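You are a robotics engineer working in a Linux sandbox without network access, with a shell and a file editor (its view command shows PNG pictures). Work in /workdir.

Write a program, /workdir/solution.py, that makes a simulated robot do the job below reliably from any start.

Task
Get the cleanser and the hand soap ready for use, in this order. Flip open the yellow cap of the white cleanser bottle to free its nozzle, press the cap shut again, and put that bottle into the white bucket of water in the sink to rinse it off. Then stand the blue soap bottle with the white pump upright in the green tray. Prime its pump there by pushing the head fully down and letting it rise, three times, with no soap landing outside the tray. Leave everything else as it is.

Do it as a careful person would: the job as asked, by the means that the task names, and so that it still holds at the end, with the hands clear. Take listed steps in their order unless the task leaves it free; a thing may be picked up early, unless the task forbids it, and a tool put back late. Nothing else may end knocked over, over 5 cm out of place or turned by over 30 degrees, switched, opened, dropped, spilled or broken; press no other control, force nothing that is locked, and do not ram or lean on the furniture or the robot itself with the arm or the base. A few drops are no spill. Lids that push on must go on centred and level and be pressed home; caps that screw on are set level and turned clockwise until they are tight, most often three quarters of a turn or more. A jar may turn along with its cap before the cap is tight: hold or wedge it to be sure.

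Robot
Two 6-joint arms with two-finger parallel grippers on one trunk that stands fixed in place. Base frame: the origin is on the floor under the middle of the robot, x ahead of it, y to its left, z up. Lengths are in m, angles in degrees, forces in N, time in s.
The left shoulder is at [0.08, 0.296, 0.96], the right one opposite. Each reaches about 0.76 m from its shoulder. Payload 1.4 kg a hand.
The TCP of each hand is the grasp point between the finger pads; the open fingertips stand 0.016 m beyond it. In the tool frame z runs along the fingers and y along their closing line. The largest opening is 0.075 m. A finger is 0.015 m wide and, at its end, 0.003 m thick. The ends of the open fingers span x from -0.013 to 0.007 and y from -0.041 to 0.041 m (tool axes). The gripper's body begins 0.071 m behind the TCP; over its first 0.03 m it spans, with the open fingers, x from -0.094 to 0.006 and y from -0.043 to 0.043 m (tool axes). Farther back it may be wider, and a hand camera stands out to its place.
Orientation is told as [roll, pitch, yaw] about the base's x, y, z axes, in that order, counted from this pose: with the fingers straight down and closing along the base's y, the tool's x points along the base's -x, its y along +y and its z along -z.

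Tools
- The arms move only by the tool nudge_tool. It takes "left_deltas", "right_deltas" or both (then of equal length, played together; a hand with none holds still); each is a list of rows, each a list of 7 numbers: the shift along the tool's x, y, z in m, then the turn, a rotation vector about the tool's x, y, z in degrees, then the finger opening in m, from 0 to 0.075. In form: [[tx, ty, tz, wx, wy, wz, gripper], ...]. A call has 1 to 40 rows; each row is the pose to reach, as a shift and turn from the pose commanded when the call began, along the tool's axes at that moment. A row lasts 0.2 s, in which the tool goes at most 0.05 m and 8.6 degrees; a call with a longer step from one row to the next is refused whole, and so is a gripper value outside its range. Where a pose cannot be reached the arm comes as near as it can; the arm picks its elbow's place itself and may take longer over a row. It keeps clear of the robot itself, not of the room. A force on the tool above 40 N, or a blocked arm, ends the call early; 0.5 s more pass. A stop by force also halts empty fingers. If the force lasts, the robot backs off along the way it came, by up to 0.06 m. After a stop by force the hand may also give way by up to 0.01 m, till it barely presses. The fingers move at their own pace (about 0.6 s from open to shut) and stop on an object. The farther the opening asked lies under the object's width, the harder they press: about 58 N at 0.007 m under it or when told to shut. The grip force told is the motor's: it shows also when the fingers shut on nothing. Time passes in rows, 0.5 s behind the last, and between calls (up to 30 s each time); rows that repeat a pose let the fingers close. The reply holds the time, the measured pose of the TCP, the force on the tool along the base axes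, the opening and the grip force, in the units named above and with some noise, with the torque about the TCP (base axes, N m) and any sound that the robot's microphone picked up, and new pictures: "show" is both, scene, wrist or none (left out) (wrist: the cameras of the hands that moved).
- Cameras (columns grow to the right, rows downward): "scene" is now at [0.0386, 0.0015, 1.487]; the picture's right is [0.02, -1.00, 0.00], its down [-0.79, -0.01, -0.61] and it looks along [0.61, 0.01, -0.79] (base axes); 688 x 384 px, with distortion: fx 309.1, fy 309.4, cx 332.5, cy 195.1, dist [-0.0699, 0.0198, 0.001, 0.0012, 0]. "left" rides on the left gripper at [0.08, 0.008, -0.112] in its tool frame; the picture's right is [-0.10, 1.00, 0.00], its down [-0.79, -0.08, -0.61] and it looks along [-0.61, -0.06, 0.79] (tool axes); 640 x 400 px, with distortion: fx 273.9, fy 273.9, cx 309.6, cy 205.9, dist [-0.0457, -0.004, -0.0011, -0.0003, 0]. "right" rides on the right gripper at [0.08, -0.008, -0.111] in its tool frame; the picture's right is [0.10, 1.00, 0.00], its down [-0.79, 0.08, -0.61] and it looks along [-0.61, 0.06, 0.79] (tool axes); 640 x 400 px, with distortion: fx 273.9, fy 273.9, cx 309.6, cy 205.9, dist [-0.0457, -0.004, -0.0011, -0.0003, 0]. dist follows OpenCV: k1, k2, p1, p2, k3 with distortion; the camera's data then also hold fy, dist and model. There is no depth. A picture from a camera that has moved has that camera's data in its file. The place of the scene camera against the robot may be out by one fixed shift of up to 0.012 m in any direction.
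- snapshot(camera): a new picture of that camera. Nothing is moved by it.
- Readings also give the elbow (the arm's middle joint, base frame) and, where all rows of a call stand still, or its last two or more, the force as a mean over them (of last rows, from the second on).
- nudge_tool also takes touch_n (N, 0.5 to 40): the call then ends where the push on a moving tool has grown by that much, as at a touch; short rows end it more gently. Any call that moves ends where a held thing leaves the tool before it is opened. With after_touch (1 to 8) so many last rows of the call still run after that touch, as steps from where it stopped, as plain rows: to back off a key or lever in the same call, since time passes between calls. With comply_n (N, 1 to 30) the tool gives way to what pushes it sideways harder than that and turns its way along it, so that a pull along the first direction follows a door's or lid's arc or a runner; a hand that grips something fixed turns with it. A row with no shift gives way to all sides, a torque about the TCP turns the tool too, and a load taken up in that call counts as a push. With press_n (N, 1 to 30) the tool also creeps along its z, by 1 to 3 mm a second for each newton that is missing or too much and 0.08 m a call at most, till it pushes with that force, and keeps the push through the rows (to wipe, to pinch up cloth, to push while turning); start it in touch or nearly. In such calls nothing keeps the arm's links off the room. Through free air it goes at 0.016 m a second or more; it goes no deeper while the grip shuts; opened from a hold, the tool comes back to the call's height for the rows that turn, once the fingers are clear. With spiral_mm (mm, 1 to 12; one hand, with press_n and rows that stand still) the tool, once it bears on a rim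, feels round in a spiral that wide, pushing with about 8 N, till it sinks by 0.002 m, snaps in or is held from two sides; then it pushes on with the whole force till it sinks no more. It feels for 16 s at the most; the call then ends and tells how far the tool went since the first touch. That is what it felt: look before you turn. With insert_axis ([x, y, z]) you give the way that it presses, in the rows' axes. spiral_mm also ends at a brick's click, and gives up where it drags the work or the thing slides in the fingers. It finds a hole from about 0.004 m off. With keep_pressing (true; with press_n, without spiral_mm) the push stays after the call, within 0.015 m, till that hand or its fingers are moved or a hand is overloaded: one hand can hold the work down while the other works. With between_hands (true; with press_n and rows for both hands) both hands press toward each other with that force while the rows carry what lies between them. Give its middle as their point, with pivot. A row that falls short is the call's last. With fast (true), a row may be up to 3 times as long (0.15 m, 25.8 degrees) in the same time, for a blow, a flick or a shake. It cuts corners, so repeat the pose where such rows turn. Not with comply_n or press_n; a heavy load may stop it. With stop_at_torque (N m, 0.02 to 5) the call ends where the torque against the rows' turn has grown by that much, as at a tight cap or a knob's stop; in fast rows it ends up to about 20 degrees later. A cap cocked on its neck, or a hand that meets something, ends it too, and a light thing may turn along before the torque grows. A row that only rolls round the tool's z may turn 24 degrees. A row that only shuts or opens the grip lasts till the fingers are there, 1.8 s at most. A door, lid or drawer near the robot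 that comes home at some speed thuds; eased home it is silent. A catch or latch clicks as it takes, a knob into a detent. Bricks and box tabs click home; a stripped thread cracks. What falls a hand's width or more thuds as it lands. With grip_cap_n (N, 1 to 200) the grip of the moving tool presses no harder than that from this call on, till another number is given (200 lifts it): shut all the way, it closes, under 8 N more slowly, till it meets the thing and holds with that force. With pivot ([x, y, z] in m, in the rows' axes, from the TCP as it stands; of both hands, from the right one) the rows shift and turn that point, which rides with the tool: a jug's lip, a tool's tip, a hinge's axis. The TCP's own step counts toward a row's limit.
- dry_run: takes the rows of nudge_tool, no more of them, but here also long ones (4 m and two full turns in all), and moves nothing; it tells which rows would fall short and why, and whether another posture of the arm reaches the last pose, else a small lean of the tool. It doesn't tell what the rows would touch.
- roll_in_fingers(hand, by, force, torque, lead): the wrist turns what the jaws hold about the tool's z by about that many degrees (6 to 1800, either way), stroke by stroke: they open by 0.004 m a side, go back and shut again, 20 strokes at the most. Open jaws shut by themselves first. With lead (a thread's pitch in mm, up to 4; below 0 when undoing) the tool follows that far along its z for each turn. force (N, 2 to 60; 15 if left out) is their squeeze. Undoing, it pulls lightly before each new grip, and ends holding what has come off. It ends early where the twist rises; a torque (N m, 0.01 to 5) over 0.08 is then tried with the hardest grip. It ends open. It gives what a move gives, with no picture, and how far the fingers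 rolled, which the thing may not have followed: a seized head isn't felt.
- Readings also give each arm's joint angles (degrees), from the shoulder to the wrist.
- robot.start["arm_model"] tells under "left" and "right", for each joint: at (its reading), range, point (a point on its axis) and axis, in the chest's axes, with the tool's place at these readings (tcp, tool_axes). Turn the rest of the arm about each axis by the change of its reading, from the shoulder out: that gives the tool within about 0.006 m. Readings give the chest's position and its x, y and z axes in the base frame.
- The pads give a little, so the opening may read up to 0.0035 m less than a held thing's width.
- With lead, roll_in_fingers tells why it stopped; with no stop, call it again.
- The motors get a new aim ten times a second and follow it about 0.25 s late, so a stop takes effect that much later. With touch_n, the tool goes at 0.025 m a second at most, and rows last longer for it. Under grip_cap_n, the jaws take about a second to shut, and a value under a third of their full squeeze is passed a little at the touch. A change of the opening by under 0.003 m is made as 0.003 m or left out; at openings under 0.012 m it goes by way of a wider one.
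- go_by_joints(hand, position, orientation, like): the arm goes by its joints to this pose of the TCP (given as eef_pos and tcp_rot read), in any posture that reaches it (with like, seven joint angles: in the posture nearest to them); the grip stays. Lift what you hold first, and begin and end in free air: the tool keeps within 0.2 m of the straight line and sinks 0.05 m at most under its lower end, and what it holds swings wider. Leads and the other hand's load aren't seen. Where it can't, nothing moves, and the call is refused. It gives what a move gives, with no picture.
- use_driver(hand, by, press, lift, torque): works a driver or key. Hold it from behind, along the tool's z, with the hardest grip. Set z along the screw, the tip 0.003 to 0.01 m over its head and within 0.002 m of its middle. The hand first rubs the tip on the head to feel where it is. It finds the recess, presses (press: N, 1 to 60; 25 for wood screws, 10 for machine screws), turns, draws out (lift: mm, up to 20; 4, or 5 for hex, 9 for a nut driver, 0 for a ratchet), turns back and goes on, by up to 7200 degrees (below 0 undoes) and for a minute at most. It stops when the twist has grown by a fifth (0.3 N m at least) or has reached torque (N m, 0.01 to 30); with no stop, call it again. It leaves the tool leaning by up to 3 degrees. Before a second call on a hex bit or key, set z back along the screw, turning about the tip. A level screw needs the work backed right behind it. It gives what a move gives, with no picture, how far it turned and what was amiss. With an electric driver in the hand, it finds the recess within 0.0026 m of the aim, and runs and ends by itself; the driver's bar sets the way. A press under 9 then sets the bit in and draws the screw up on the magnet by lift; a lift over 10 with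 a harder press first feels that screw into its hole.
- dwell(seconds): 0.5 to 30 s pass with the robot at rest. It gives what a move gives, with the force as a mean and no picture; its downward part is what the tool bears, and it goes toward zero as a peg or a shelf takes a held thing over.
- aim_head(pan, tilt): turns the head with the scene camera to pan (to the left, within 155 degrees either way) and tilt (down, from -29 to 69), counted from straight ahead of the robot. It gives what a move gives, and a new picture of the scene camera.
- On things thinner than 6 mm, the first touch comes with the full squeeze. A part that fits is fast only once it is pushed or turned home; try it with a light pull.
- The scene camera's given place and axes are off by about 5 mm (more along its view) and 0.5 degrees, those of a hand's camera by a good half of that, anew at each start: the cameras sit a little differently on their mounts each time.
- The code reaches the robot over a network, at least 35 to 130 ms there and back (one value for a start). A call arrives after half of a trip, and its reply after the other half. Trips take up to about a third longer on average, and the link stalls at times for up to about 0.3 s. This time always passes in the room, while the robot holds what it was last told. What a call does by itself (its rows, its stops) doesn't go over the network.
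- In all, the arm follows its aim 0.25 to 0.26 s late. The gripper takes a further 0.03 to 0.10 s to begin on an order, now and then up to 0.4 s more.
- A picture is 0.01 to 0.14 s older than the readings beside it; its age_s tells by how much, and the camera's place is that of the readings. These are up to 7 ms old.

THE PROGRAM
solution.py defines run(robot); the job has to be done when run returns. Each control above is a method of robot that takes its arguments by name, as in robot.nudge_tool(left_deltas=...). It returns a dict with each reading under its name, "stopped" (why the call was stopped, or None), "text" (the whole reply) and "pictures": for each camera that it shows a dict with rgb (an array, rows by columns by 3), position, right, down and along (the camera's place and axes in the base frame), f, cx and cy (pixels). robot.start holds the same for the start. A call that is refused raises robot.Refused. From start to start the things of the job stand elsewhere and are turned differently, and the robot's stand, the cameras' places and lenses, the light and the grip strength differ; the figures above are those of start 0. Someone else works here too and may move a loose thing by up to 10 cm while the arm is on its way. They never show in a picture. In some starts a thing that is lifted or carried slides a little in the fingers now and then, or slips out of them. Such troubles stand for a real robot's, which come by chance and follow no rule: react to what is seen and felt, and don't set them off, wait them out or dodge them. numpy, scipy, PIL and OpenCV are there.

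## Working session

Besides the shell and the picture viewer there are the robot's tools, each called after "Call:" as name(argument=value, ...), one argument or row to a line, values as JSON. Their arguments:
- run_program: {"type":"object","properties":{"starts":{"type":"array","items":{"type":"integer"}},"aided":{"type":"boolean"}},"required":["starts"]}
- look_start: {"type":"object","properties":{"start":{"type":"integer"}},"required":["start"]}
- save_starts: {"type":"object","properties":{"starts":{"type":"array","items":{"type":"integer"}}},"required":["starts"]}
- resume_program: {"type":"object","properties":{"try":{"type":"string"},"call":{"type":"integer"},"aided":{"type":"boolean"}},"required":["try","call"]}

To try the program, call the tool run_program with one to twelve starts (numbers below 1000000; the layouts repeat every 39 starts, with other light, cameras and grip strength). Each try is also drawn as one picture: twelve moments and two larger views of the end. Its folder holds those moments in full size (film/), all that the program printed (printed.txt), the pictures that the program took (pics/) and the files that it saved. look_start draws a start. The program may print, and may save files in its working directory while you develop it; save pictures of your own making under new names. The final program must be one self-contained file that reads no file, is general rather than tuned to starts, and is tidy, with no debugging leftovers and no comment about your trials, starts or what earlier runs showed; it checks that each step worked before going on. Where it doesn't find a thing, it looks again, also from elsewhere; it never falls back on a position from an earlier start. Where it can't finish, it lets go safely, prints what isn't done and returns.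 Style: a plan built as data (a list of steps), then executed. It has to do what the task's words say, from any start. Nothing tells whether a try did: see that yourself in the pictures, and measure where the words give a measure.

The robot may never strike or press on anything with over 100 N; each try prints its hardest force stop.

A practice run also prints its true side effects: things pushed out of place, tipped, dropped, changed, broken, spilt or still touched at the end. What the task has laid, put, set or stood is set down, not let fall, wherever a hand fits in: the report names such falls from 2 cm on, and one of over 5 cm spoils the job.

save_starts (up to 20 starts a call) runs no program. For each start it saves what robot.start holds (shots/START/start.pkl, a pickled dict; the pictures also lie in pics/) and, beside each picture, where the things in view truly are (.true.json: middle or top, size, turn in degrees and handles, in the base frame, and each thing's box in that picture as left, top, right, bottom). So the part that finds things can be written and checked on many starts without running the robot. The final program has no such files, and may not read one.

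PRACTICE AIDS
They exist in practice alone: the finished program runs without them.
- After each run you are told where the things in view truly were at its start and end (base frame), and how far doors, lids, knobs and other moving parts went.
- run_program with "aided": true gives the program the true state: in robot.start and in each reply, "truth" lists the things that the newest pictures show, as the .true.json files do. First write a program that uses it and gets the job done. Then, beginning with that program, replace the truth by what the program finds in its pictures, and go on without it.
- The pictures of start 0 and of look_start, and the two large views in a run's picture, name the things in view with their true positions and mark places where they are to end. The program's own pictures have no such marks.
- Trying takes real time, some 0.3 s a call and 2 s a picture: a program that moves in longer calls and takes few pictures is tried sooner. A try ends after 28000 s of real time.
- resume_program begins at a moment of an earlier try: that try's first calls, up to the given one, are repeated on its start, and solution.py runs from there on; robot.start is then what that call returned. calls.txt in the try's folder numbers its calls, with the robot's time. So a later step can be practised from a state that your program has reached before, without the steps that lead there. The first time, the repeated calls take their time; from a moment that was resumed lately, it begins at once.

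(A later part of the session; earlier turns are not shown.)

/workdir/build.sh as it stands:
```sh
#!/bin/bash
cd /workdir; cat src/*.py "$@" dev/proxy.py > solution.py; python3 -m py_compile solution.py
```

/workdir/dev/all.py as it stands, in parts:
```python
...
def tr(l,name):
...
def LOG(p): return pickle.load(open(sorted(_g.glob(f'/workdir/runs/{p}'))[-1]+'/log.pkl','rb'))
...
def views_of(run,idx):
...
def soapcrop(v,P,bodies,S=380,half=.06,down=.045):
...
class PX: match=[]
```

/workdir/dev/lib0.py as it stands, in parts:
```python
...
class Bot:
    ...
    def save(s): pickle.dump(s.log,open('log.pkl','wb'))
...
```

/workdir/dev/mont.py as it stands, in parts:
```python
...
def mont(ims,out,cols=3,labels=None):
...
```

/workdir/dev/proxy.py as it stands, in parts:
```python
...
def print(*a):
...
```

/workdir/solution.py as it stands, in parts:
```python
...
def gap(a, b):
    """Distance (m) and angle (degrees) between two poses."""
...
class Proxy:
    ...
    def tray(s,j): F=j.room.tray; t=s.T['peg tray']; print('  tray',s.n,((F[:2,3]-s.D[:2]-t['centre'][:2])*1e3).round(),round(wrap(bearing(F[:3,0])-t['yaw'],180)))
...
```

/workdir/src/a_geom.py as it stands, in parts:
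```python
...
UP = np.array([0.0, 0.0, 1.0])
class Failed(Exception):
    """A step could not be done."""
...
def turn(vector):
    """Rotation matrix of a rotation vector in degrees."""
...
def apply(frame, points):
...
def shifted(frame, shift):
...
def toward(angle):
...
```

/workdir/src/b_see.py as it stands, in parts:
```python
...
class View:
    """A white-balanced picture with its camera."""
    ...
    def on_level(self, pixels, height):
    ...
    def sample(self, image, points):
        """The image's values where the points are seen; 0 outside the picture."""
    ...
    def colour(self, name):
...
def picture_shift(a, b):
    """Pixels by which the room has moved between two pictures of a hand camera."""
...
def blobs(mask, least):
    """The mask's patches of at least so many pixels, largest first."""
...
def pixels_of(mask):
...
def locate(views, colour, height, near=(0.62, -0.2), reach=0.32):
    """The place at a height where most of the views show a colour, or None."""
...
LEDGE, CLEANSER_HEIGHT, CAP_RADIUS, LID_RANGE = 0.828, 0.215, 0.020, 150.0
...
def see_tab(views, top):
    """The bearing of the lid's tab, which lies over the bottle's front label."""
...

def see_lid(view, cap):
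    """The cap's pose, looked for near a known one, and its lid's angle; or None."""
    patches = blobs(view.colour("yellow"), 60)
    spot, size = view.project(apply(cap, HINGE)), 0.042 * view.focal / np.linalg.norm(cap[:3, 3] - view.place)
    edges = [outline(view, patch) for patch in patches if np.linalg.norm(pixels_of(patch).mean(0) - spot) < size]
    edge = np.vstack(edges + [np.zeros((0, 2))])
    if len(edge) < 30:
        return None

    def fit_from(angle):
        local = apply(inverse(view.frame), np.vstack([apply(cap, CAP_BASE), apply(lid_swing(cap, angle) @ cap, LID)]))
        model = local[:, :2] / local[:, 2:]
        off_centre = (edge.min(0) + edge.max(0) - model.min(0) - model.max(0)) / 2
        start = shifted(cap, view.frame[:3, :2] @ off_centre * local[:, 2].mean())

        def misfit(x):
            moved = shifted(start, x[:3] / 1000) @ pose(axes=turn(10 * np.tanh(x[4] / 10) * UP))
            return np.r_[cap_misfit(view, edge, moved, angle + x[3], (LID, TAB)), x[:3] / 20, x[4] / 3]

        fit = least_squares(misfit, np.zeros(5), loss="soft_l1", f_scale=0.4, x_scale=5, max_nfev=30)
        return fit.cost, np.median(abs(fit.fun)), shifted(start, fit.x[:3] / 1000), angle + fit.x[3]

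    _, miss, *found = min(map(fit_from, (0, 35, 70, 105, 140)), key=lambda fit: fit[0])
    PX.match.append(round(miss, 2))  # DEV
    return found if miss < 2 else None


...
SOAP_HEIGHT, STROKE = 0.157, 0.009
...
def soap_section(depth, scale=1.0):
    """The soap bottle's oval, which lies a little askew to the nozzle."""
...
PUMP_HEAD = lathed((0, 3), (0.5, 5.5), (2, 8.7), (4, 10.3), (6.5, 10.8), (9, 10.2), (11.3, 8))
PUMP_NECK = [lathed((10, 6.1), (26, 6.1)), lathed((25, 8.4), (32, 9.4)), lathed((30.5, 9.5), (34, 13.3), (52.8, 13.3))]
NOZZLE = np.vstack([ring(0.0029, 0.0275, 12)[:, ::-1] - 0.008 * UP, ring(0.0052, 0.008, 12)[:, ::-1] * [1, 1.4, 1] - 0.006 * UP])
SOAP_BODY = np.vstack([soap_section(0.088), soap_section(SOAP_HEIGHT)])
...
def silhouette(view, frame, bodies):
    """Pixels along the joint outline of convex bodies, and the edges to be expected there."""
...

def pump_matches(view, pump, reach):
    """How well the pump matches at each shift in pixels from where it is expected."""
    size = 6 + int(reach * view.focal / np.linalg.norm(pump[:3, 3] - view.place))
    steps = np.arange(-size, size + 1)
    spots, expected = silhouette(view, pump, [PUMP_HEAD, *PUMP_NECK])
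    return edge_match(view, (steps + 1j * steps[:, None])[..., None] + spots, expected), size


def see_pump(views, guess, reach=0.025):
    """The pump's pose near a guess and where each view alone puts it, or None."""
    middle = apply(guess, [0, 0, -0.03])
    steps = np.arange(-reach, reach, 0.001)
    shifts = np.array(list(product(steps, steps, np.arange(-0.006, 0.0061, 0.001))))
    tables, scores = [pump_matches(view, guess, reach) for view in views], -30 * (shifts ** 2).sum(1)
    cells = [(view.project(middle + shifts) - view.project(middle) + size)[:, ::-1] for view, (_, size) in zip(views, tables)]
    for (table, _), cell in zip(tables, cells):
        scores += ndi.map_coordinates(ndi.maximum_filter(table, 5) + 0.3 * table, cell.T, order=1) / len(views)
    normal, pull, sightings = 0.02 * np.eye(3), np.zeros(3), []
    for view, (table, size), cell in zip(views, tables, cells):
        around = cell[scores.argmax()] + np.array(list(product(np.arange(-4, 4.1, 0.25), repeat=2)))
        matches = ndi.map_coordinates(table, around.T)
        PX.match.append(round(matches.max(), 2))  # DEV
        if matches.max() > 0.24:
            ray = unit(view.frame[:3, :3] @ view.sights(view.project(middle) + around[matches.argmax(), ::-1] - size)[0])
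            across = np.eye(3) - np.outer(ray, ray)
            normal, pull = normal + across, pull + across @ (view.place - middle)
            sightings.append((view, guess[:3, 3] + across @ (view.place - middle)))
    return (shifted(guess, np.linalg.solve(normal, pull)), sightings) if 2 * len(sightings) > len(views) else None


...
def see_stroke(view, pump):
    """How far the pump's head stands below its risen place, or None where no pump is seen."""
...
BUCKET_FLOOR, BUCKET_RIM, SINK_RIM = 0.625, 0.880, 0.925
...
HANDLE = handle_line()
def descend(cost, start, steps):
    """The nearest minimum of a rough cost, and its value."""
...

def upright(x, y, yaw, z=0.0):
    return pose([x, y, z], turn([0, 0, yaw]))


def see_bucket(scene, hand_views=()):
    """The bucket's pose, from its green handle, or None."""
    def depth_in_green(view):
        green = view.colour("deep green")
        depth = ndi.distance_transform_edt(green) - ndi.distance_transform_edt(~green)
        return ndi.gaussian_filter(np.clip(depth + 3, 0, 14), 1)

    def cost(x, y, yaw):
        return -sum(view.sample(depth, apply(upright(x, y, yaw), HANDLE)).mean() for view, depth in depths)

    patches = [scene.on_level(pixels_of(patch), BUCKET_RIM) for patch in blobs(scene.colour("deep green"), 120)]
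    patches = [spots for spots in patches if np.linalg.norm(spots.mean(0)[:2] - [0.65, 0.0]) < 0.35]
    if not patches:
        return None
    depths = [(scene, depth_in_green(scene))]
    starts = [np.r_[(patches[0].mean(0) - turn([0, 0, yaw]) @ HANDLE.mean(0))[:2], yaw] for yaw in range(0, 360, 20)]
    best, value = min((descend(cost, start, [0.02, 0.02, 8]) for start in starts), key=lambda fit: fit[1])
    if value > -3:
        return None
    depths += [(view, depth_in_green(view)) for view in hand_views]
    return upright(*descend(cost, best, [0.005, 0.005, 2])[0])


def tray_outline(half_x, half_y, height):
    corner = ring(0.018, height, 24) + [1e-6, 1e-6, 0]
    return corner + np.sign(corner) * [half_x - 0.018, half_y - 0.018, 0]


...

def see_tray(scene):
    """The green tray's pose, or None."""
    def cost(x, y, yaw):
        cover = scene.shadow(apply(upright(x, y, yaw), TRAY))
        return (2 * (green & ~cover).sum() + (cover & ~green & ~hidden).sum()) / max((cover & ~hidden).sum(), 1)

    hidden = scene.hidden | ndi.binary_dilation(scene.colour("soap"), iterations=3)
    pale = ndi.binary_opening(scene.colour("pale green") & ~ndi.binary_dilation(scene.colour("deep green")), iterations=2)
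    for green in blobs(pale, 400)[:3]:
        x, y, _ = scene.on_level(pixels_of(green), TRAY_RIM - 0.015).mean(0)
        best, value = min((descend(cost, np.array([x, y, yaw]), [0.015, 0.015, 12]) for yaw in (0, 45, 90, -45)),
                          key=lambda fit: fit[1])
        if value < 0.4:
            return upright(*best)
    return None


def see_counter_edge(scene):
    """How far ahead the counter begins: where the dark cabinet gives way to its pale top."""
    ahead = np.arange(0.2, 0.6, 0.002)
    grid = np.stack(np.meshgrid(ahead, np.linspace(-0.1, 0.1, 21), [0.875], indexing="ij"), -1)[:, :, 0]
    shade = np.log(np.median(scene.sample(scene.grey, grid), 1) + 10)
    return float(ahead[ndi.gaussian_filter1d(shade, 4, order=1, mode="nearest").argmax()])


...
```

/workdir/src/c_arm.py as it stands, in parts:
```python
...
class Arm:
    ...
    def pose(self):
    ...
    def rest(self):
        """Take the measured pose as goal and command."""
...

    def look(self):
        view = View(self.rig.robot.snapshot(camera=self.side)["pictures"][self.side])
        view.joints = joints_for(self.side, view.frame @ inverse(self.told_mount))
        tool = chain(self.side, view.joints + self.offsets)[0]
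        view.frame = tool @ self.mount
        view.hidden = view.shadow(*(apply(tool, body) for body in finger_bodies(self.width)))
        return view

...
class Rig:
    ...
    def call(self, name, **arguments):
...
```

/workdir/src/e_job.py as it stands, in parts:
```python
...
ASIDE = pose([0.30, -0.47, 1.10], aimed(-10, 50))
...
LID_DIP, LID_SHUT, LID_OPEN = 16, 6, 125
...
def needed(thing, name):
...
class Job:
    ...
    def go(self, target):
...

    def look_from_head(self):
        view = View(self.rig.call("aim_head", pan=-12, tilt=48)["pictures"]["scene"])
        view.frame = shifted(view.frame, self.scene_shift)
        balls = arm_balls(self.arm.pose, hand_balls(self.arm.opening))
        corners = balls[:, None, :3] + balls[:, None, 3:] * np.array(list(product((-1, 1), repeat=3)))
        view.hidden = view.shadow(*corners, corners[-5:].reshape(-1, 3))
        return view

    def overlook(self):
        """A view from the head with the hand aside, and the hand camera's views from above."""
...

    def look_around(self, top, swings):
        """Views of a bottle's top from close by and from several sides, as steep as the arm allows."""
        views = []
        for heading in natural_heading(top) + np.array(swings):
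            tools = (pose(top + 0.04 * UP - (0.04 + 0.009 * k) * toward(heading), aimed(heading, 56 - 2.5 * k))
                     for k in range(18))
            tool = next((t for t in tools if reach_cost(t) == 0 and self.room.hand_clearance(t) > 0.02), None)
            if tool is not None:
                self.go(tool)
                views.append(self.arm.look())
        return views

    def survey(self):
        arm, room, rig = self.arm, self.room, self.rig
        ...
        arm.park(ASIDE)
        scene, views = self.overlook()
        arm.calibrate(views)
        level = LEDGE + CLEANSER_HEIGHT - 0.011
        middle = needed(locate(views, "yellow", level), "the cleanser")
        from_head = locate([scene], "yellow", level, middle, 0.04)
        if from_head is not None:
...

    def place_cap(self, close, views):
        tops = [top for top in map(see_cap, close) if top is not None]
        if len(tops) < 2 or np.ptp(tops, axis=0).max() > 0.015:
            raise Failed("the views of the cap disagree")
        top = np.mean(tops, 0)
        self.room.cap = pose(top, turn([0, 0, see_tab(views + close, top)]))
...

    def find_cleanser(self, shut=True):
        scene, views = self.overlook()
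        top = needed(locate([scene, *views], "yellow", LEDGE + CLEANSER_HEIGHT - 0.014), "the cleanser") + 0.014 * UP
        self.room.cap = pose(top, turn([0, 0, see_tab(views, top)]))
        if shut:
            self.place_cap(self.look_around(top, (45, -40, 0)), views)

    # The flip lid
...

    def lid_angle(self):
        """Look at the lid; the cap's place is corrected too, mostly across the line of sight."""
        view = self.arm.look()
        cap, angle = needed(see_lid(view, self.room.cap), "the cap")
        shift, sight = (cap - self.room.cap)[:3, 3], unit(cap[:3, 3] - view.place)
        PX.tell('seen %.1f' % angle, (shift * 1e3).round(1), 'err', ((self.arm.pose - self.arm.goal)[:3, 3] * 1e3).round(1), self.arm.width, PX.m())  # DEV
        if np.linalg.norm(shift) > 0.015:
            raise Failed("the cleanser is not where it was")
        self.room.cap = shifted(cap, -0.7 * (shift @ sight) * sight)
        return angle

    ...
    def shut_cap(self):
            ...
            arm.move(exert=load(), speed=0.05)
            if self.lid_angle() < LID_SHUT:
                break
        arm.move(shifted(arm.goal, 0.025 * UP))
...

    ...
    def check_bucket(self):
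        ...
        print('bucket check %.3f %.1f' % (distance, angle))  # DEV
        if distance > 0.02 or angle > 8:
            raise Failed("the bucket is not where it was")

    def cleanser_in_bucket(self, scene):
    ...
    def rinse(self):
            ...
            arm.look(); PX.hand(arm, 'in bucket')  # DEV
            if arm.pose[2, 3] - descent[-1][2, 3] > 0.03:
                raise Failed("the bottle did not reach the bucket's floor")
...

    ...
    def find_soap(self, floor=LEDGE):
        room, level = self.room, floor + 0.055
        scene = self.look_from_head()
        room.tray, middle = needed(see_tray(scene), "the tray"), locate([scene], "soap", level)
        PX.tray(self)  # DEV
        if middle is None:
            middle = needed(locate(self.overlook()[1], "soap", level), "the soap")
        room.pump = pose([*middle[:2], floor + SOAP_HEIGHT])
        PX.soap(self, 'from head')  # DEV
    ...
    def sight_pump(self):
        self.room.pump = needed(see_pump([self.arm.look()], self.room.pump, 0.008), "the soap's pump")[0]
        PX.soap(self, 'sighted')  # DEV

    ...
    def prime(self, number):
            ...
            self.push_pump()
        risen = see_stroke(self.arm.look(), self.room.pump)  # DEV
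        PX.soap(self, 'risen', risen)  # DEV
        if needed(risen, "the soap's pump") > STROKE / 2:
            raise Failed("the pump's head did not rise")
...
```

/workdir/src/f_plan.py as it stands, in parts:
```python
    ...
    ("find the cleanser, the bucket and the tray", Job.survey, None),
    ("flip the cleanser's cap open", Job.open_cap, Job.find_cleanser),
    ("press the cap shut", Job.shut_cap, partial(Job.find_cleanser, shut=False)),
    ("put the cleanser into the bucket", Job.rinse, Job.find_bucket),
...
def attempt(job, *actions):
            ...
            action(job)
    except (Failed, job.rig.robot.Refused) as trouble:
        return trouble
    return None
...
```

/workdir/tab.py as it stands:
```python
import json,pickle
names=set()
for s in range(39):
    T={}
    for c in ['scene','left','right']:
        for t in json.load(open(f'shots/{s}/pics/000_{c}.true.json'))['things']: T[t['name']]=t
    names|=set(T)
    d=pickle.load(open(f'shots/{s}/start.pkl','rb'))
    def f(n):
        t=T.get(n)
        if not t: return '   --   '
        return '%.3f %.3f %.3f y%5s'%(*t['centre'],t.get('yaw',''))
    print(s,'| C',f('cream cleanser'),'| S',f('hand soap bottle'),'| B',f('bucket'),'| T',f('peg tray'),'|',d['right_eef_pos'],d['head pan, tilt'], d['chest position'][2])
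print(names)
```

```bash
cd /workdir && python3 tab.py | head -50
```

```text
0 | C 0.622 -0.207 0.931 y-59.0 | S 0.724 -0.214 0.894 y-161.0 | B 0.653 0.079 0.751 y-84.0 | T 0.500 -0.365 0.934 y  0.0 | [0.3006, -0.2463, 0.8841] [1.0, 52.1] 0.96
1 | C 0.613 -0.207 0.931 y 10.0 | S 0.780 -0.218 0.894 y119.0 | B 0.753 0.079 0.751 y-84.0 | T 0.571 -0.371 0.934 y-179.0 | [0.3064, -0.3001, 0.8848] [2.4, 51.7] 0.9599
2 | C 0.633 -0.205 0.931 y-26.0 | S 0.776 -0.218 0.894 y-86.0 | B 0.653 0.079 0.751 y-84.0 | T 0.546 -0.383 0.934 y-179.0 | [0.2993, -0.2436, 0.8842] [-10.5, 48.9] 0.9599
3 | C 0.542 -0.198 0.931 y174.0 | S 0.643 -0.205 0.894 y136.0 | B 0.653 0.079 0.751 y-84.0 | T 0.488 -0.373 0.934 y -4.0 | [0.2368, -0.4627, 1.0344] [-19.5, 45.6] 0.9599
4 | C 0.544 -0.205 0.931 y -1.0 | S 0.759 -0.211 0.894 y-132.0 | B 0.653 0.079 0.751 y-84.0 | T 0.500 -0.365 0.934 y  0.0 | [0.2999, -0.2443, 0.8842] [-12.0, 47.2] 0.96
5 | C 0.501 -0.201 0.931 y -3.0 | S 0.661 -0.215 0.894 y139.0 | B 0.653 0.079 0.751 y-84.0 | T 0.470 -0.361 0.934 y178.0 | [0.2374, -0.4625, 1.0342] [-16.0, 50.7] 0.96
6 | C 0.603 -0.205 0.931 y -9.0 | S 0.727 -0.212 0.894 y100.0 | B 0.653 0.079 0.751 y-84.0 | T 0.509 -0.357 0.934 y170.0 | [0.3025, -0.2445, 0.8868] [-9.8, 46.8] 0.96
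7 | C 0.631 -0.255 0.931 y-20.0 | S 0.729 -0.257 0.894 y101.0 | B 0.653 0.029 0.751 y-84.0 | T 0.500 -0.415 0.934 y  0.0 | [0.2988, -0.2454, 0.8844] [-27.0, 45.2] 0.9599
8 | C 0.585 -0.263 0.931 y 23.0 | S 0.690 -0.249 0.894 y-13.0 | B 0.653 0.029 0.751 y-84.0 | T 0.544 -0.405 0.934 y174.0 | [0.3, -0.2436, 0.8844] [-13.5, 46.8] 0.9598
9 | C 0.525 -0.254 0.931 y-14.0 | S 0.753 -0.259 0.894 y-79.0 | B 0.653 0.029 0.751 y-84.0 | T 0.462 -0.424 0.934 y174.0 | [0.2987, -0.2443, 0.8851] [-25.1, 45.2] 0.9601
10 | C 0.647 -0.259 0.931 y-139.0 | S 0.756 -0.249 0.894 y172.0 | B 0.703 0.029 0.751 y-84.0 | T 0.505 -0.404 0.934 y171.0 | [0.3074, -0.2998, 0.883] [-3.8, 53.5] 0.9599
11 | C 0.651 -0.220 0.931 y-12.0 | S 0.809 -0.200 0.894 y101.0 | B 0.703 0.079 0.751 y-84.0 | T 0.550 -0.365 0.934 y  0.0 | [0.3063, -0.3008, 0.8845] [-24.4, 42.9] 0.9602
12 | C 0.584 -0.206 0.931 y 34.0 | S 0.745 -0.214 0.894 y132.0 | B 0.653 0.079 0.751 y-84.0 | T 0.567 -0.376 0.934 y -3.0 | [0.2996, -0.2441, 0.8842] [-15.3, 49.9] 0.96
13 | C 0.637 -0.205 0.931 y-158.0 | S 0.776 -0.218 0.894 y-86.0 | B 0.632 0.079 0.751 y -1.0 | T 0.556 -0.360 0.934 y176.0 | [0.2991, -0.2445, 0.8842] [-5.2, 52.2] 0.9601
14 | C 0.561 -0.211 0.931 y 20.0 | S 0.761 -0.207 0.894 y113.0 | B 0.653 0.079 0.751 y-84.0 | T 0.500 -0.365 0.934 y  0.0 | [0.2994, -0.244, 0.8845] [-16.9, 42.4] 0.96
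15 | C 0.588 -0.206 0.931 y 46.0 | S 0.718 -0.219 0.894 y-117.0 | B 0.653 0.079 0.751 y-84.0 | T 0.575 -0.374 0.934 y  2.0 | [0.2999, -0.2457, 0.8843] [-1.9, 52.1] 0.96
16 | C 0.583 -0.217 0.931 y  4.0 | S 0.706 -0.204 0.894 y-158.0 | B 0.653 0.079 0.751 y-84.0 | T 0.500 -0.365 0.934 y  0.0 | [0.2957, -0.2451, 0.8844] [-22.1, 57.1] 0.96
17 | C 0.614 -0.219 0.931 y-11.0 | S 0.759 -0.203 0.894 y -7.0 | B 0.653 0.079 0.751 y-84.0 | T 0.500 -0.365 0.934 y  0.0 | [0.2993, -0.2441, 0.8845] [-3.1, 43.1] 0.9601
18 | C 0.653 -0.248 0.931 y -1.0 | S 0.748 -0.251 0.894 y 99.0 | B 0.703 0.029 0.751 y-84.0 | T 0.494 -0.431 0.934 y-177.0 | [0.299, -0.2443, 0.8842] [-12.2, 47.7] 0.96
19 | C 0.596 -0.248 0.931 y -8.0 | S 0.750 -0.260 0.894 y  6.0 | B 0.703 0.029 0.751 y-84.0 | T 0.550 -0.415 0.934 y  0.0 | [0.3067, -0.3002, 0.8846] [-25.8, 47.0] 0.9598
20 | C 0.668 -0.201 0.931 y  9.0 | S 0.799 -0.209 0.894 y138.0 | B 0.703 0.079 0.751 y-84.0 | T 0.572 -0.362 0.934 y169.0 | [0.3056, -0.3003, 0.8846] [-20.2, 52.8] 0.96
21 | C 0.632 -0.263 0.931 y-155.0 | S 0.755 -0.257 0.894 y-11.0 | B 0.653 0.029 0.751 y-84.0 | T 0.500 -0.415 0.934 y  0.0 | [0.302, -0.2439, 0.8851] [-24.7, 48.4] 0.9602
22 | C 0.561 -0.211 0.931 y 20.0 | S 0.660 -0.199 0.894 y -6.0 | B 0.647 0.115 0.751 y 93.0 | T 0.500 -0.365 0.934 y  0.0 | [0.2998, -0.2442, 0.8842] [4.0, 40.9] 0.96
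23 | C 0.576 -0.246 0.931 y  3.0 | S 0.754 -0.260 0.894 y173.0 | B 0.653 0.029 0.751 y-84.0 | T 0.500 -0.415 0.934 y  0.0 | [0.2996, -0.244, 0.8844] [-7.2, 41.3] 0.96
24 | C 0.591 -0.205 0.931 y-93.0 | S 0.697 -0.204 0.894 y143.0 | B 0.603 0.079 0.751 y-84.0 | T 0.557 -0.378 0.934 y179.0 | [0.2373, -0.4624, 1.0343] [-1.5, 53.7] 0.9599
25 | C 0.600 -0.264 0.931 y 30.0 | S 0.750 -0.257 0.894 y-53.0 | B 0.653 0.029 0.751 y-84.0 | T 0.500 -0.415 0.934 y  0.0 | [0.2996, -0.2466, 0.8845] [-25.5, 50.3] 0.9599
26 | C 0.571 -0.200 0.931 y-173.0 | S 0.737 -0.213 0.894 y-179.0 | B 0.653 0.079 0.751 y-84.0 | T 0.505 -0.386 0.934 y179.0 | [0.2987, -0.2443, 0.8842] [-9.5, 53.3] 0.96
27 | C 0.587 -0.264 0.931 y 17.0 | S 0.699 -0.261 0.894 y-127.0 | B 0.653 0.029 0.751 y-84.0 | T 0.562 -0.429 0.934 y-177.0 | [0.3006, -0.246, 0.8845] [-22.1, 44.6] 0.96
28 | C 0.603 -0.208 0.931 y-158.0 | S 0.711 -0.213 0.894 y-16.0 | B 0.653 0.079 0.751 y-84.0 | T 0.500 -0.365 0.934 y  0.0 | [0.3017, -0.2435, 0.886] [-7.0, 50.6] 0.9601
29 | C 0.540 -0.263 0.931 y173.0 | S 0.657 -0.272 0.894 y-87.0 | B 0.653 0.029 0.751 y-84.0 | T 0.588 -0.417 0.934 y  4.0 | [0.3028, -0.2464, 0.886] [-3.0, 43.8] 0.96
30 | C 0.580 -0.215 0.931 y-166.0 | S 0.695 -0.225 0.894 y107.0 | B 0.640 0.112 0.751 y 93.0 | T 0.500 -0.365 0.934 y  0.0 | [0.2971, -0.2477, 0.8842] [-3.3, 43.3] 0.9601
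31 | C 0.637 -0.213 0.931 y-28.0 | S 0.776 -0.218 0.894 y-86.0 | B 0.653 0.079 0.751 y-84.0 | T 0.501 -0.365 0.934 y  0.0 | [0.3013, -0.2469, 0.8871] [-16.8, 48.7] 0.9601
32 | C 0.530 -0.204 0.931 y167.0 | S 0.740 -0.208 0.894 y-179.0 | B 0.653 0.079 0.751 y-84.0 | T 0.508 -0.352 0.934 y171.0 | [0.2997, -0.2442, 0.8843] [4.0, 52.3] 0.96
33 | C 0.620 -0.207 0.931 y 22.0 | S 0.727 -0.198 0.894 y 96.0 | B 0.653 0.079 0.751 y-84.0 | T 0.500 -0.365 0.934 y  0.0 | [0.2962, -0.245, 0.8838] [5.8, 55.0] 0.9601
34 | C 0.547 -0.258 0.931 y149.0 | S 0.687 -0.270 0.894 y 68.0 | B 0.581 0.023 0.751 y-171.0 | T 0.481 -0.409 0.934 y170.0 | [0.2358, -0.4626, 1.0342] [-32.3, 56.3] 0.9602
35 | C 0.609 -0.208 0.931 y 43.0 | S 0.778 -0.206 0.894 y-15.0 | B 0.653 0.079 0.751 y-84.0 | T 0.502 -0.365 0.934 y -1.0 | [0.3024, -0.2457, 0.8867] [-19.0, 45.2] 0.9601
36 | C 0.607 -0.207 0.931 y 64.0 | S 0.752 -0.208 0.894 y -2.0 | B 0.653 0.079 0.751 y-84.0 | T 0.484 -0.363 0.934 y-13.0 | [0.2365, -0.4625, 1.0341] [3.5, 43.4] 0.9599
37 | C 0.546 -0.207 0.931 y  5.0 | S 0.720 -0.208 0.894 y 14.0 | B 0.653 0.079 0.751 y-84.0 | T 0.587 -0.383 0.934 y  0.0 | [0.2986, -0.2443, 0.8843] [-2.8, 55.4] 0.96
38 | C 0.610 -0.213 0.931 y 12.0 | S 0.776 -0.218 0.894 y-86.0 | B 0.653 0.079 0.751 y-84.0 | T 0.600 -0.359 0.934 y -2.0 | [0.2998, -0.2442, 0.8844] [-17.1, 50.2] 0.96
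{'washer lid', 'hand soap pump', 'bucket', 'cream cleanser flip lid', 'tall plastic cup', 'cream cleanser', 'bucket handle', 'wash temperature dial', 'night light', 'soil level dial', 'outlet test button', 'measuring cup', 'hand soap bottle', 'outlet reset button', 'peg tray'}
```

```bash
cd /workdir && grep -h "sighted" runs/02[0-3]_*/dev.txt | tr -s ' ' | awk '{print $NF}' | sort | uniq -c | tr '\n' ' '; cat > dev/t6.py <<'E'
import sys; sys.path.insert(0,'/workdir/dev')
from all import *
import glob
rng=np.random.default_rng(0); T=[];F=[]
for d in sorted(glob.glob('/workdir/runs/'+sys.argv[1])):
    run=d.split('/')[-1]
    ns=[int(l.split()[1]) for l in open(d+'/dev.txt') if l.startswith('  S') and ' sighted ' in l]
    if not ns: continue
    L=LOG(run); V,D=views_of(run,[k for k,l in enumerate(L) if l['n'] in ns])
    for v in V[:2]:
        b=tr(v.l,'hand soap bottle'); p=tr(v.l,'hand soap pump')
        if 'handles' not in p: continue
        P=pose(np.array(p['handles'][0])+D,turn([0,0,b['yaw']+199]))
        soap=1.0*v.colour('soap')
        fill=lambda P: v.sample(soap,apply(P,soap_section(0.094,0.85))).mean()
        PX.match=[]; r=see_pump([v],P,0.008); t=(PX.match[-1],fill(P))
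        f=[]
        for k in range(6):
            Q=shifted(P,rng.uniform(.03,.1)*toward(rng.uniform(0,360))); see_pump([v],Q,0.008); f.append((PX.match[-1],fill(Q)))
        print(run,v.l['n'],np.round(t,2),np.round(f,2).T.tolist())
E
python3 dev/t6.py '02[23]_*'
```

```text
      1 [0.25]       2 [0.28]       1 [0.31]       1 [0.32]       1 [0.36]       1 [0.37]       1 [0.3]       1 [0.41]       1 [0.43]       2 [0.45]       1 [0.46]       1 [0.48]       2 [0.49]       1 [0.4]       1 [0.52]       1 [0.53]       2 [0.54]       3 [0.55]       2 [0.56]       5 [0.57]       2 [0.58]       3 [0.59]       1 [0.5]       2 [0.61]       1 [0.62]       1 [0.63]       3 [0.64]       5 [0.66]       1 [0.67]       3 [0.6] 022_start0 99 [0.28 0.47] [[0.02, 0.25, 0.13, 0.16, 0.17, 0.13], [0.0, 0.74, 0.0, 0.0, 0.19, 0.0]]
022_start0 122 [0.59 0.59] [[0.15, 0.24, 0.04, 0.17, 0.26, 0.13], [0.0, 0.0, 0.0, 0.0, 0.32, 0.0]]
022_start1 80 [0.33 0.25] [[0.03, 0.13, 0.15, 0.04, 0.13, 0.03], [0.0, 0.0, 0.0, 0.0, 0.0, 0.0]]
022_start1 105 [0.59 0.39] [[0.19, 0.07, 0.12, 0.12, 0.2, 0.04], [0.0, 0.0, 0.0, 0.0, 0.0, 0.0]]
022_start11 79 [0.35 0.58] [[0.1, 0.06, 0.11, 0.11, 0.03, 0.13], [0.08, 0.0, 0.38, 0.0, 0.0, 0.65]]
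022_start11 101 [0.58 0.51] [[0.23, 0.18, 0.12, 0.19, 0.23, 0.1], [0.0, 0.0, 0.12, 0.21, 0.27, 0.0]]
022_start24 104 [0.38 0.61] [[0.19, 0.05, 0.15, 0.07, 0.12, 0.13], [0.2, 0.0, 0.15, 0.0, 0.0, 0.0]]
022_start24 128 [0.58 0.35] [[0.18, 0.15, 0.14, 0.22, 0.12, 0.2], [0.0, 0.0, 0.14, 0.0, 0.17, 0.0]]
022_start34 80 [0.41 0.67] [[0.19, 0.19, 0.15, 0.16, 0.29, 0.2], [0.24, 0.14, 0.0, 0.27, 0.39, 0.37]]
022_start34 105 [0.58 0.65] [[0.17, 0.11, 0.13, 0.07, 0.14, 0.11], [0.38, 0.0, 0.0, 0.0, 0.0, 0.0]]
022_start38 82 [0.34 0.6 ] [[0.11, 0.09, 0.13, 0.07, 0.1, 0.09], [0.15, 0.0, 0.0, 0.0, 0.0, 0.0]]
022_start38 105 [0.62 0.25] [[0.09, 0.12, 0.14, 0.07, 0.12, 0.13], [0.0, 0.0, 0.0, 0.0, 0.0, 0.0]]
023_start52 131 [0.46 0.67] [[0.24, 0.16, 0.14, 0.22, 0.12, 0.18], [1.0, 0.63, 0.48, 0.19, 0.3, 0.03]]
023_start52 153 [0.62 0.44] [[0.14, 0.11, 0.09, 0.13, 0.16, 0.19], [0.0, 0.0, 0.0, 0.0, 0.0, 0.0]]
023_start57 82 [0.28 0.49] [[0.09, 0.2, 0.09, 0.17, 0.19, 0.17], [0.0, 0.37, 0.0, 0.0, 0.22, 0.0]]
023_start57 106 [0.45 0.5 ] [[0.17, 0.05, 0.23, 0.2, 0.04, 0.12], [0.0, 0.25, 0.0, 0.0, 0.0, 0.0]]
023_start59 82 [0.4  0.21] [[0.19, 0.19, 0.13, 0.16, 0.12, 0.16], [0.37, 0.0, 0.15, 0.0, 0.14, 0.0]]
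023_start59 104 [0.59 0.47] [[0.06, 0.16, 0.21, 0.13, 0.22, 0.18], [0.0, 0.0, 0.0, 0.0, 0.25, 0.0]]
023_start68 83 [0.49 0.9 ] [[0.14, 0.19, 0.18, 0.17, 0.13, 0.1], [0.0, 0.0, 0.0, 0.41, 0.0, 0.0]]
023_start68 106 [0.49 0.47] [[0.17, 0.12, 0.11, 0.12, 0.13, 0.14], [0.0, 0.0, 0.0, 0.0, 0.23, 0.0]]
023_start75 113 [0.22 0.42] [[0.18, 0.15, 0.08, 0.11, 0.09, 0.05], [0.33, 0.0, 0.0, 0.0, 0.0, 0.22]]
023_start75 136 [0.63 0.52] [[0.18, 0.11, 0.19, 0.21, 0.13, 0.26], [0.0, 0.0, 0.0, 0.0, 0.0, 0.0]]
```

```bash
cd /workdir && python3 - <<'E'
import re
s=open('src/b_see.py').read()
s=s.replace('''def pump_matches(view, pump, reach):''','''def pump_matches(view, pump, reach, bodies):''')
s=s.replace('''    spots, expected = silhouette(view, pump, [PUMP_HEAD, *PUMP_NECK])
    return edge_match''','''    spots, expected = silhouette(view, pump, bodies)
    return edge_match''')
s=s.replace('''def see_pump(views, guess, reach=0.025):''','''def see_pump(views, guess, reach=0.025, bodies=(PUMP_HEAD, *PUMP_NECK)):''')
s=s.replace('''pump_matches(view, guess, reach) for''','''pump_matches(view, guess, reach, bodies) for''')
open('src/b_see.py','w').write(s)
E
cat > dev/t6.py <<'E'
import sys; sys.path.insert(0,'/workdir/dev')
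from all import *
import glob
rng=np.random.default_rng(0); T=[];F=[];ims=[]
B0=(PUMP_HEAD,*PUMP_NECK); B1=(*B0,NOZZLE,SOAP_BODY)
for d in sorted(glob.glob('/workdir/runs/'+sys.argv[1])):
    run=d.split('/')[-1]
    ns=[int(l.split()[1]) for l in open(d+'/dev.txt') if l.startswith('  S') and ' sighted ' in l]
    if not ns: continue
    L=LOG(run); V,D=views_of(run,[k for k,l in enumerate(L) if l['n'] in ns])
    for i,v in enumerate(V[:2]):
        b=tr(v.l,'hand soap bottle'); p=tr(v.l,'hand soap pump')
        if 'handles' not in p: continue
        P=pose(np.array(p['handles'][0])+D,turn([0,0,b['yaw']+199+rng.normal()*5]))
        o=[]
        for B in B0,B1:
            PX.match=[]; r=see_pump([v],P,0.008,B); o.append((float(PX.match[-1]),r and ((r[0]-P)[:3,3]*1e3).round().tolist()))
            f=[]
            for k in range(10):
                Q=shifted(P,(.025+k*.004)*toward(k*36)); see_pump([v],Q,0.008,B); f.append(float(PX.match[-1]))
            o.append(max(f))
        print(run,v.l['n'],o)
        if i==0: ims.append(soapcrop(v,P,B1,S=300,half=.08,down=.06))
mont(ims,5).save('/workdir/pics/a.png')
E
sed -n 1,12p dev/mont.py; python3 dev/t6.py '02[23]_*'
```

```text
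import sys,pickle
from PIL import Image,ImageDraw
def mont(ims,out,cols=3,labels=None):
    w=max(i.size[0] for i in ims);h=max(i.size[1] for i in ims)
    W=Image.new('RGB',(cols*w,((len(ims)+cols-1)//cols)*h))
    for k,i in enumerate(ims):
        W.paste(i,(k%cols*w,k//cols*h)); ImageDraw.Draw(W).text((k%cols*w+3,k//cols*h+3),str(labels[k] if labels else k),fill=(255,0,0))
    W.save(out)
if __name__=='__main__':
    L=pickle.load(open(sys.argv[1]+'/log.pkl','rb'))
    idx=[int(a) for a in sys.argv[2:]] or range(len(L))
    mont([Image.fromarray(L[i]['pic']['rgb']).rotate(0 if L[i]['cam']=='scene' else 180) for i in idx],'pics/a.png',3 if len(idx)>4 else 2,[f"{i} {L[i]['cam']} {L[i]['tag']}" for i in idx])
022_start0 99 [(0.29, [-0.0, 2.0, 2.0]), 0.28, (0.15, None), 0.13]
022_start0 122 [(0.59, [-0.0, -1.0, -0.0]), 0.3, (0.33, [0.0, -1.0, 0.0]), 0.18]
022_start1 80 [(0.33, [-0.0, 3.0, 0.0]), 0.22, (0.21, None), 0.16]
022_start1 105 [(0.59, [1.0, 0.0, 2.0]), 0.29, (0.33, [1.0, 0.0, 2.0]), 0.14]
022_start11 79 [(0.36, [-0.0, -1.0, 1.0]), 0.31, (0.22, None), 0.15]
022_start11 101 [(0.58, [2.0, 0.0, 3.0]), 0.36, (0.33, [2.0, 0.0, 3.0]), 0.2]
022_start24 104 [(0.37, [-0.0, 2.0, 1.0]), 0.28, (0.19, None), 0.13]
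022_start24 128 [(0.57, [1.0, 1.0, 1.0]), 0.33, (0.31, [1.0, 1.0, 1.0]), 0.15]
022_start34 80 [(0.41, [-2.0, -2.0, 0.0]), 0.32, (0.16, None), 0.15]
022_start34 105 [(0.59, [0.0, -1.0, 1.0]), 0.26, (0.34, [0.0, -1.0, 1.0]), 0.18]
022_start38 82 [(0.34, [1.0, -1.0, -2.0]), 0.37, (0.2, None), 0.2]
022_start38 105 [(0.62, [0.0, 0.0, 1.0]), 0.29, (0.28, [1.0, 0.0, 1.0]), 0.16]
023_start52 131 [(0.46, [1.0, 2.0, 1.0]), 0.34, (0.21, None), 0.14]
023_start52 153 [(0.62, [1.0, 2.0, 1.0]), 0.29, (0.33, [1.0, 2.0, 1.0]), 0.18]
023_start57 82 [(0.28, [-0.0, 3.0, 1.0]), 0.26, (0.18, None), 0.21]
023_start57 106 [(0.46, [3.0, 1.0, 3.0]), 0.27, (0.27, [3.0, 1.0, 3.0]), 0.16]
023_start59 82 [(0.4, [-0.0, -1.0, 2.0]), 0.34, (0.19, None), 0.14]
023_start59 104 [(0.59, [2.0, 1.0, 2.0]), 0.3, (0.34, [2.0, 1.0, 2.0]), 0.22]
023_start68 83 [(0.5, [-1.0, -0.0, 2.0]), 0.26, (0.26, [-1.0, -0.0, 2.0]), 0.1]
023_start68 106 [(0.49, [1.0, -0.0, 2.0]), 0.28, (0.25, [1.0, -0.0, 2.0]), 0.18]
023_start75 113 [(0.22, None), 0.31, (0.1, None), 0.22]
023_start75 136 [(0.63, [1.0, -1.0, 2.0]), 0.29, (0.33, [1.0, -1.0, 1.0]), 0.24]Traceback (most recent call last):
    format = EXTENSION[ext]
             ~~~~~~~~~^^^^^
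KeyError: ''

The above exception was the direct cause of the following exception:

Traceback (most recent call last):
  File "/workdir/dev/t6.py", line 24, in <module>
    mont(ims,5).save('/workdir/pics/a.png')
    ~~~~^^^^^^^
  File "/workdir/dev/mont.py", line 8, in mont
    W.save(out)
    ~~~~~~^^^^^
ValueError: unknown file extension: 
```

```bash
cd /workdir && sed -i "s#mont(ims,5).save('/workdir/pics/a.png')#mont(ims,'/workdir/pics/a.png',4)#; s/for k in range(10):/for k in range(1):/" dev/t6.py && python3 dev/t6.py '02[23]_*' >/dev/null
```

```text
(no output)
```

View /workdir/pics/a.png

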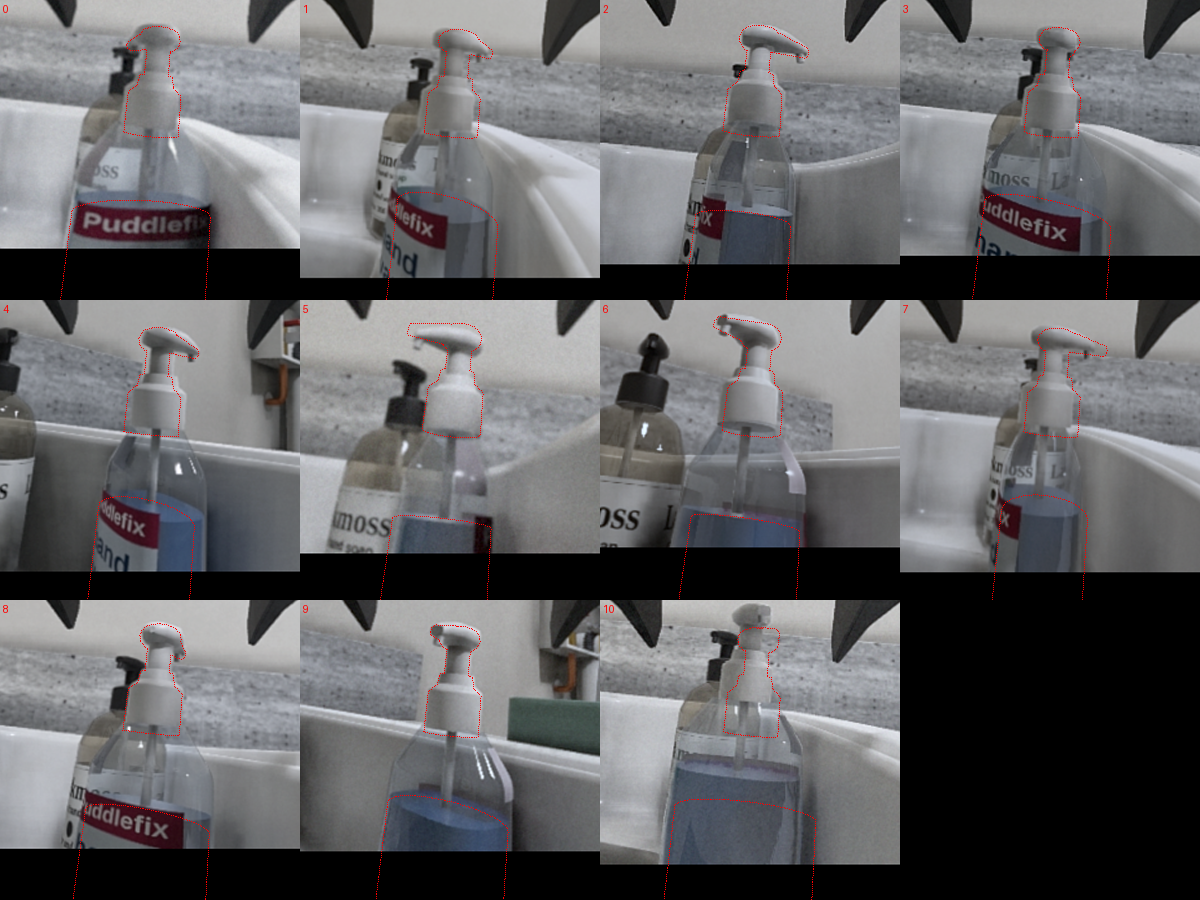

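```bash
cd /workdir && python3 - <<'E'
def sub(f,a,b):
    s=open(f).read(); assert s.count(a)==1,(f,a,s.count(a)); open(f,'w').write(s.replace(a,b))
B,C,E,F='src/b_see.py','src/c_arm.py','src/e_job.py','src/f_plan.py'
sub(B,'def pump_matches(view, pump, reach, bodies):','def pump_matches(view, pump, reach):')
sub(B,'''    spots, expected = silhouette(view, pump, bodies)
    return edge_match''','''    spots, expected = silhouette(view, pump, [PUMP_HEAD, *PUMP_NECK])
    return edge_match''')
sub(B,'def see_pump(views, guess, reach=0.025, bodies=(PUMP_HEAD, *PUMP_NECK)):','def see_pump(views, guess, reach=0.025):')
sub(B,'pump_matches(view, guess, reach, bodies) for','pump_matches(view, guess, reach) for')
sub(B,'def see_lid(view, cap):','def see_lid(view, cap, at_most=LID_RANGE):')
sub(B,'min(map(fit_from, (0, 35, 70, 105, 140)), key','min(map(fit_from, np.arange(0, at_most, 35)), key')
sub(C,'''    def look(self):
        view = View(self.rig.robot.snapshot(camera=self.side)["pictures"][self.side])
''','''    def snapshot(self):
        return self.rig.robot.snapshot(camera=self.side)["pictures"][self.side]

    def look(self):
        """The hand camera's view, once two pictures in a row show the hand at rest."""
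        picture = self.snapshot()
        for _ in range(10):
            before, picture = picture, self.snapshot()
            if picture_shift(before, picture) < 1.5:
                break
            print('  moving', PX.n, round(picture_shift(before, picture), 1))  # DEV
        view = View(picture)
''')
sub(E,'descent[-1][2, 3] > 0.03:','descent[-1][2, 3] > 0.045:')
sub(E,'''    def lid_angle(self):''','''    def lid_angle(self, at_most=LID_RANGE):''')
sub(E,'see_lid(view, self.room.cap), "the cap")','see_lid(view, self.room.cap, at_most), "the cap")')
sub(E,'''            if self.lid_angle() < LID_SHUT:
                break''','''            if self.lid_angle(at_most=60) < LID_SHUT:
                break''')
sub(E,'''        tops = [top for top in map(see_cap, close) if top is not None]
        if len(tops) < 2 or np.ptp(tops, axis=0).max() > 0.015:
            raise Failed("the views of the cap disagree")
''','''        """The cap's pose from close views; where no shut cap is seen, one with a raised lid is looked for."""
        def agree(places):
            return len(places) >= 2 and np.ptp(places, axis=0).max() < 0.015

        tops = [top for top in map(see_cap, close) if top is not None]
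        if not agree(tops):
            rough = pose(self.room.cap[:3, 3], turn([0, 0, see_tab(views + close, self.room.cap[:3, 3])]))
            tops = [cap[:3, 3] for cap, _ in filter(None, (see_lid(view, rough) for view in close))]
        if not agree(tops):
            raise Failed("the views of the cap disagree")
''')
sub(E,'''    def find_cleanser(self, shut=True):''','''    def find_cleanser(self):''')
sub(E,'''        self.room.cap = pose(top, turn([0, 0, see_tab(views, top)]))
        if shut:
            self.place_cap(self.look_around(top, (45, -40, 0)), views)
''','''        self.room.cap = pose(top)
        self.place_cap(self.look_around(top, (45, -40, 0), above=0.06), views)
''')
sub(F,'partial(Job.find_cleanser, shut=False)','Job.find_cleanser')
sub(E,'def look_around(self, top, swings):','def look_around(self, top, swings, above=0.04):')
sub(E,'pose(top + 0.04 * UP - (0.04','pose(top + above * UP - (0.04')
sub(E,'''        self.room.pump = needed(see_pump([self.arm.look()], self.room.pump, 0.008), "the soap's pump")[0]
''','''        view = self.arm.look()
        pump, _ = needed(see_pump([view], self.room.pump, 0.008), "the soap's pump")
        if view.sample(1.0 * view.colour("soap"), apply(pump, soap_section(0.094, 0.7))).mean() < 0.1:
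            raise Failed("the soap is not where it was")
        PX.match.append(view.sample(1.0 * view.colour("soap"), apply(pump, soap_section(0.094, 0.7))).mean().round(2))  # DEV
        self.room.pump = pump
''')
sub(F,'''    except (Failed, job.rig.robot.Refused) as trouble:
''','''    except Exception as trouble:
        isinstance(trouble, Failed) or _tb.print_exc(file=_sys.stdout)  # DEV
''')
E
grep -n "see_bucket" src/e_job.py
```

```text
142:        room.bucket, room.tray = see_bucket(scene, views), see_tray(scene)
146:        room.bucket = see_bucket(scene, views + close)
326:        bucket = needed(see_bucket(self.look_from_head()), "the bucket")
337:        self.room.bucket = needed(see_bucket(*self.overlook()), "the bucket")
```

```bash
cd /workdir && python3 - <<'E'
def sub(f,a,b):
    s=open(f).read(); assert s.count(a)==1,(f,a,s.count(a)); open(f,'w').write(s.replace(a,b))
B,C,E,F='src/b_see.py','src/c_arm.py','src/e_job.py','src/f_plan.py'
s=open(B).read()
a=s.index('def see_bucket('); b=s.index('def tray_outline')
s=s[:a]+'''def see_bucket(*views):
    """The bucket's pose, from its green handle: found in one view and refined in all; or None."""
    def depth_in_green(view):
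        green = view.colour("deep green")
        depth = ndi.distance_transform_edt(green) - ndi.distance_transform_edt(~green)
        return ndi.gaussian_filter(np.clip(depth + 3, 0, 14), 1)

    def cost(chosen, x, y, yaw):
        return -sum(view.sample(depths[view], apply(upright(x, y, yaw), HANDLE)).mean() for view in chosen)

    depths = {view: depth_in_green(view) for view in views}
    for view in views:
        spots = [view.on_level(pixels_of(patch), BUCKET_RIM).mean(0) for patch in blobs(view.colour("deep green"), 120)]
        for spot in [spot for spot in spots if np.linalg.norm(spot[:2] - [0.65, 0.0]) < 0.35][:1]:
            starts = [np.r_[(spot - turn(yaw * UP) @ HANDLE.mean(0))[:2], yaw] for yaw in range(0, 360, 20)]
            best, value = deepest(partial(cost, [view]), starts, [0.02, 0.02, 8])
            if value < -3:
                return upright(*descend(partial(cost, views), best, [0.005, 0.005, 2])[0])
    return None


'''+s[b:]
open(B,'w').write(s)
sub(B,'''def upright(''','''def deepest(cost, starts, steps):
    return min((descend(cost, np.array(start), steps) for start in starts), key=lambda fit: fit[1])


def upright(''')
sub(B,'''        best, value = min((descend(cost, np.array([x, y, yaw]), [0.015, 0.015, 12]) for yaw in (0, 45, 90, -45)),
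                          key=lambda fit: fit[1])
''','''        best, value = deepest(cost, [(x, y, yaw) for yaw in (0, 45, 90, -45)], [0.015, 0.015, 12])
''')
s=open(B).read(); a=s.index('def see_tray('); b=s.index('def see_counter_edge'); s=s[:a]+s[a:b].replace('scene','view')+s[b:]; open(B,'w').write(s)
sub(E,'''    def look_from_head(self):
        view = View(self.rig.call("aim_head", pan=-12, tilt=48)''','''    def look_from_head(self, pan=-12):
        view = View(self.rig.call("aim_head", pan=pan, tilt=48)''')
sub(E,'''    def look_around(self''','''    def seek(self, see, name):
        """Look for a thing ahead, then to either side, then with the empty hand's camera from above."""
        def views():
            yield from map(self.look_from_head, (-12, -40, 15))
            if not self.trail:
                yield from self.overlook()[1]

        return needed(next((found for found in map(see, views()) if found is not None), None), name)

    def look_around(self''')
sub(E,'see_bucket(scene, views), see_tray(scene)','needed(see_bucket(scene, *views), "the bucket"), see_tray(scene)')
sub(E,'room.bucket = see_bucket(scene, views + close)','room.bucket = see_bucket(scene, *views, *close)')
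sub(E,'''        bucket = needed(see_bucket(self.look_from_head()), "the bucket")
        distance, angle = gap(bucket, needed(self.room.bucket, "the bucket"))
''','''        distance, angle = gap(needed(see_bucket(self.look_from_head()), "the bucket"), self.room.bucket)
''')
sub(E,'distance > 0.02 or angle > 8','distance > 0.03 or angle > 10')
sub(E,'''        self.room.bucket = needed(see_bucket(*self.overlook()), "the bucket")
        self.go(ASIDE)
        if self.cleanser_in_bucket(self.look_from_head()):
''','''        scene, views = self.overlook()
        self.room.bucket = needed(see_bucket(scene, *views), "the bucket")
        self.go(ASIDE)
        if self.cleanser_in_bucket(scene):
''')
sub(E,'''        room, level = self.room, floor + 0.055
        scene = self.look_from_head()
        room.tray, middle = needed(see_tray(scene), "the tray"), locate([scene], "soap", level)
        PX.tray(self)  # DEV
        if middle is None:
            middle = needed(locate(self.overlook()[1], "soap", level), "the soap")
''','''        room = self.room
        room.tray = self.seek(see_tray, "the tray")
        PX.tray(self)  # DEV
        middle = self.seek(lambda view: locate([view], "soap", floor + 0.055), "the soap")
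''')
sub(E,'''        risen = see_stroke(self.arm.look(), self.room.pump)  # DEV
        PX.soap(self, 'risen', risen)  # DEV
        if needed(risen, "the soap's pump") > STROKE / 2:''','''        depth = needed(see_stroke(self.arm.look(), self.room.pump), "the soap's pump")
        PX.soap(self, 'risen', depth)  # DEV
        if depth > STROKE / 2:''')
E
sed -i '/^TRIES = 2  # DEV/d' src/f_plan.py; ./build.sh; python3 -m pyflakes solution.py 2>/dev/null | head
```

```text
(no output)
```

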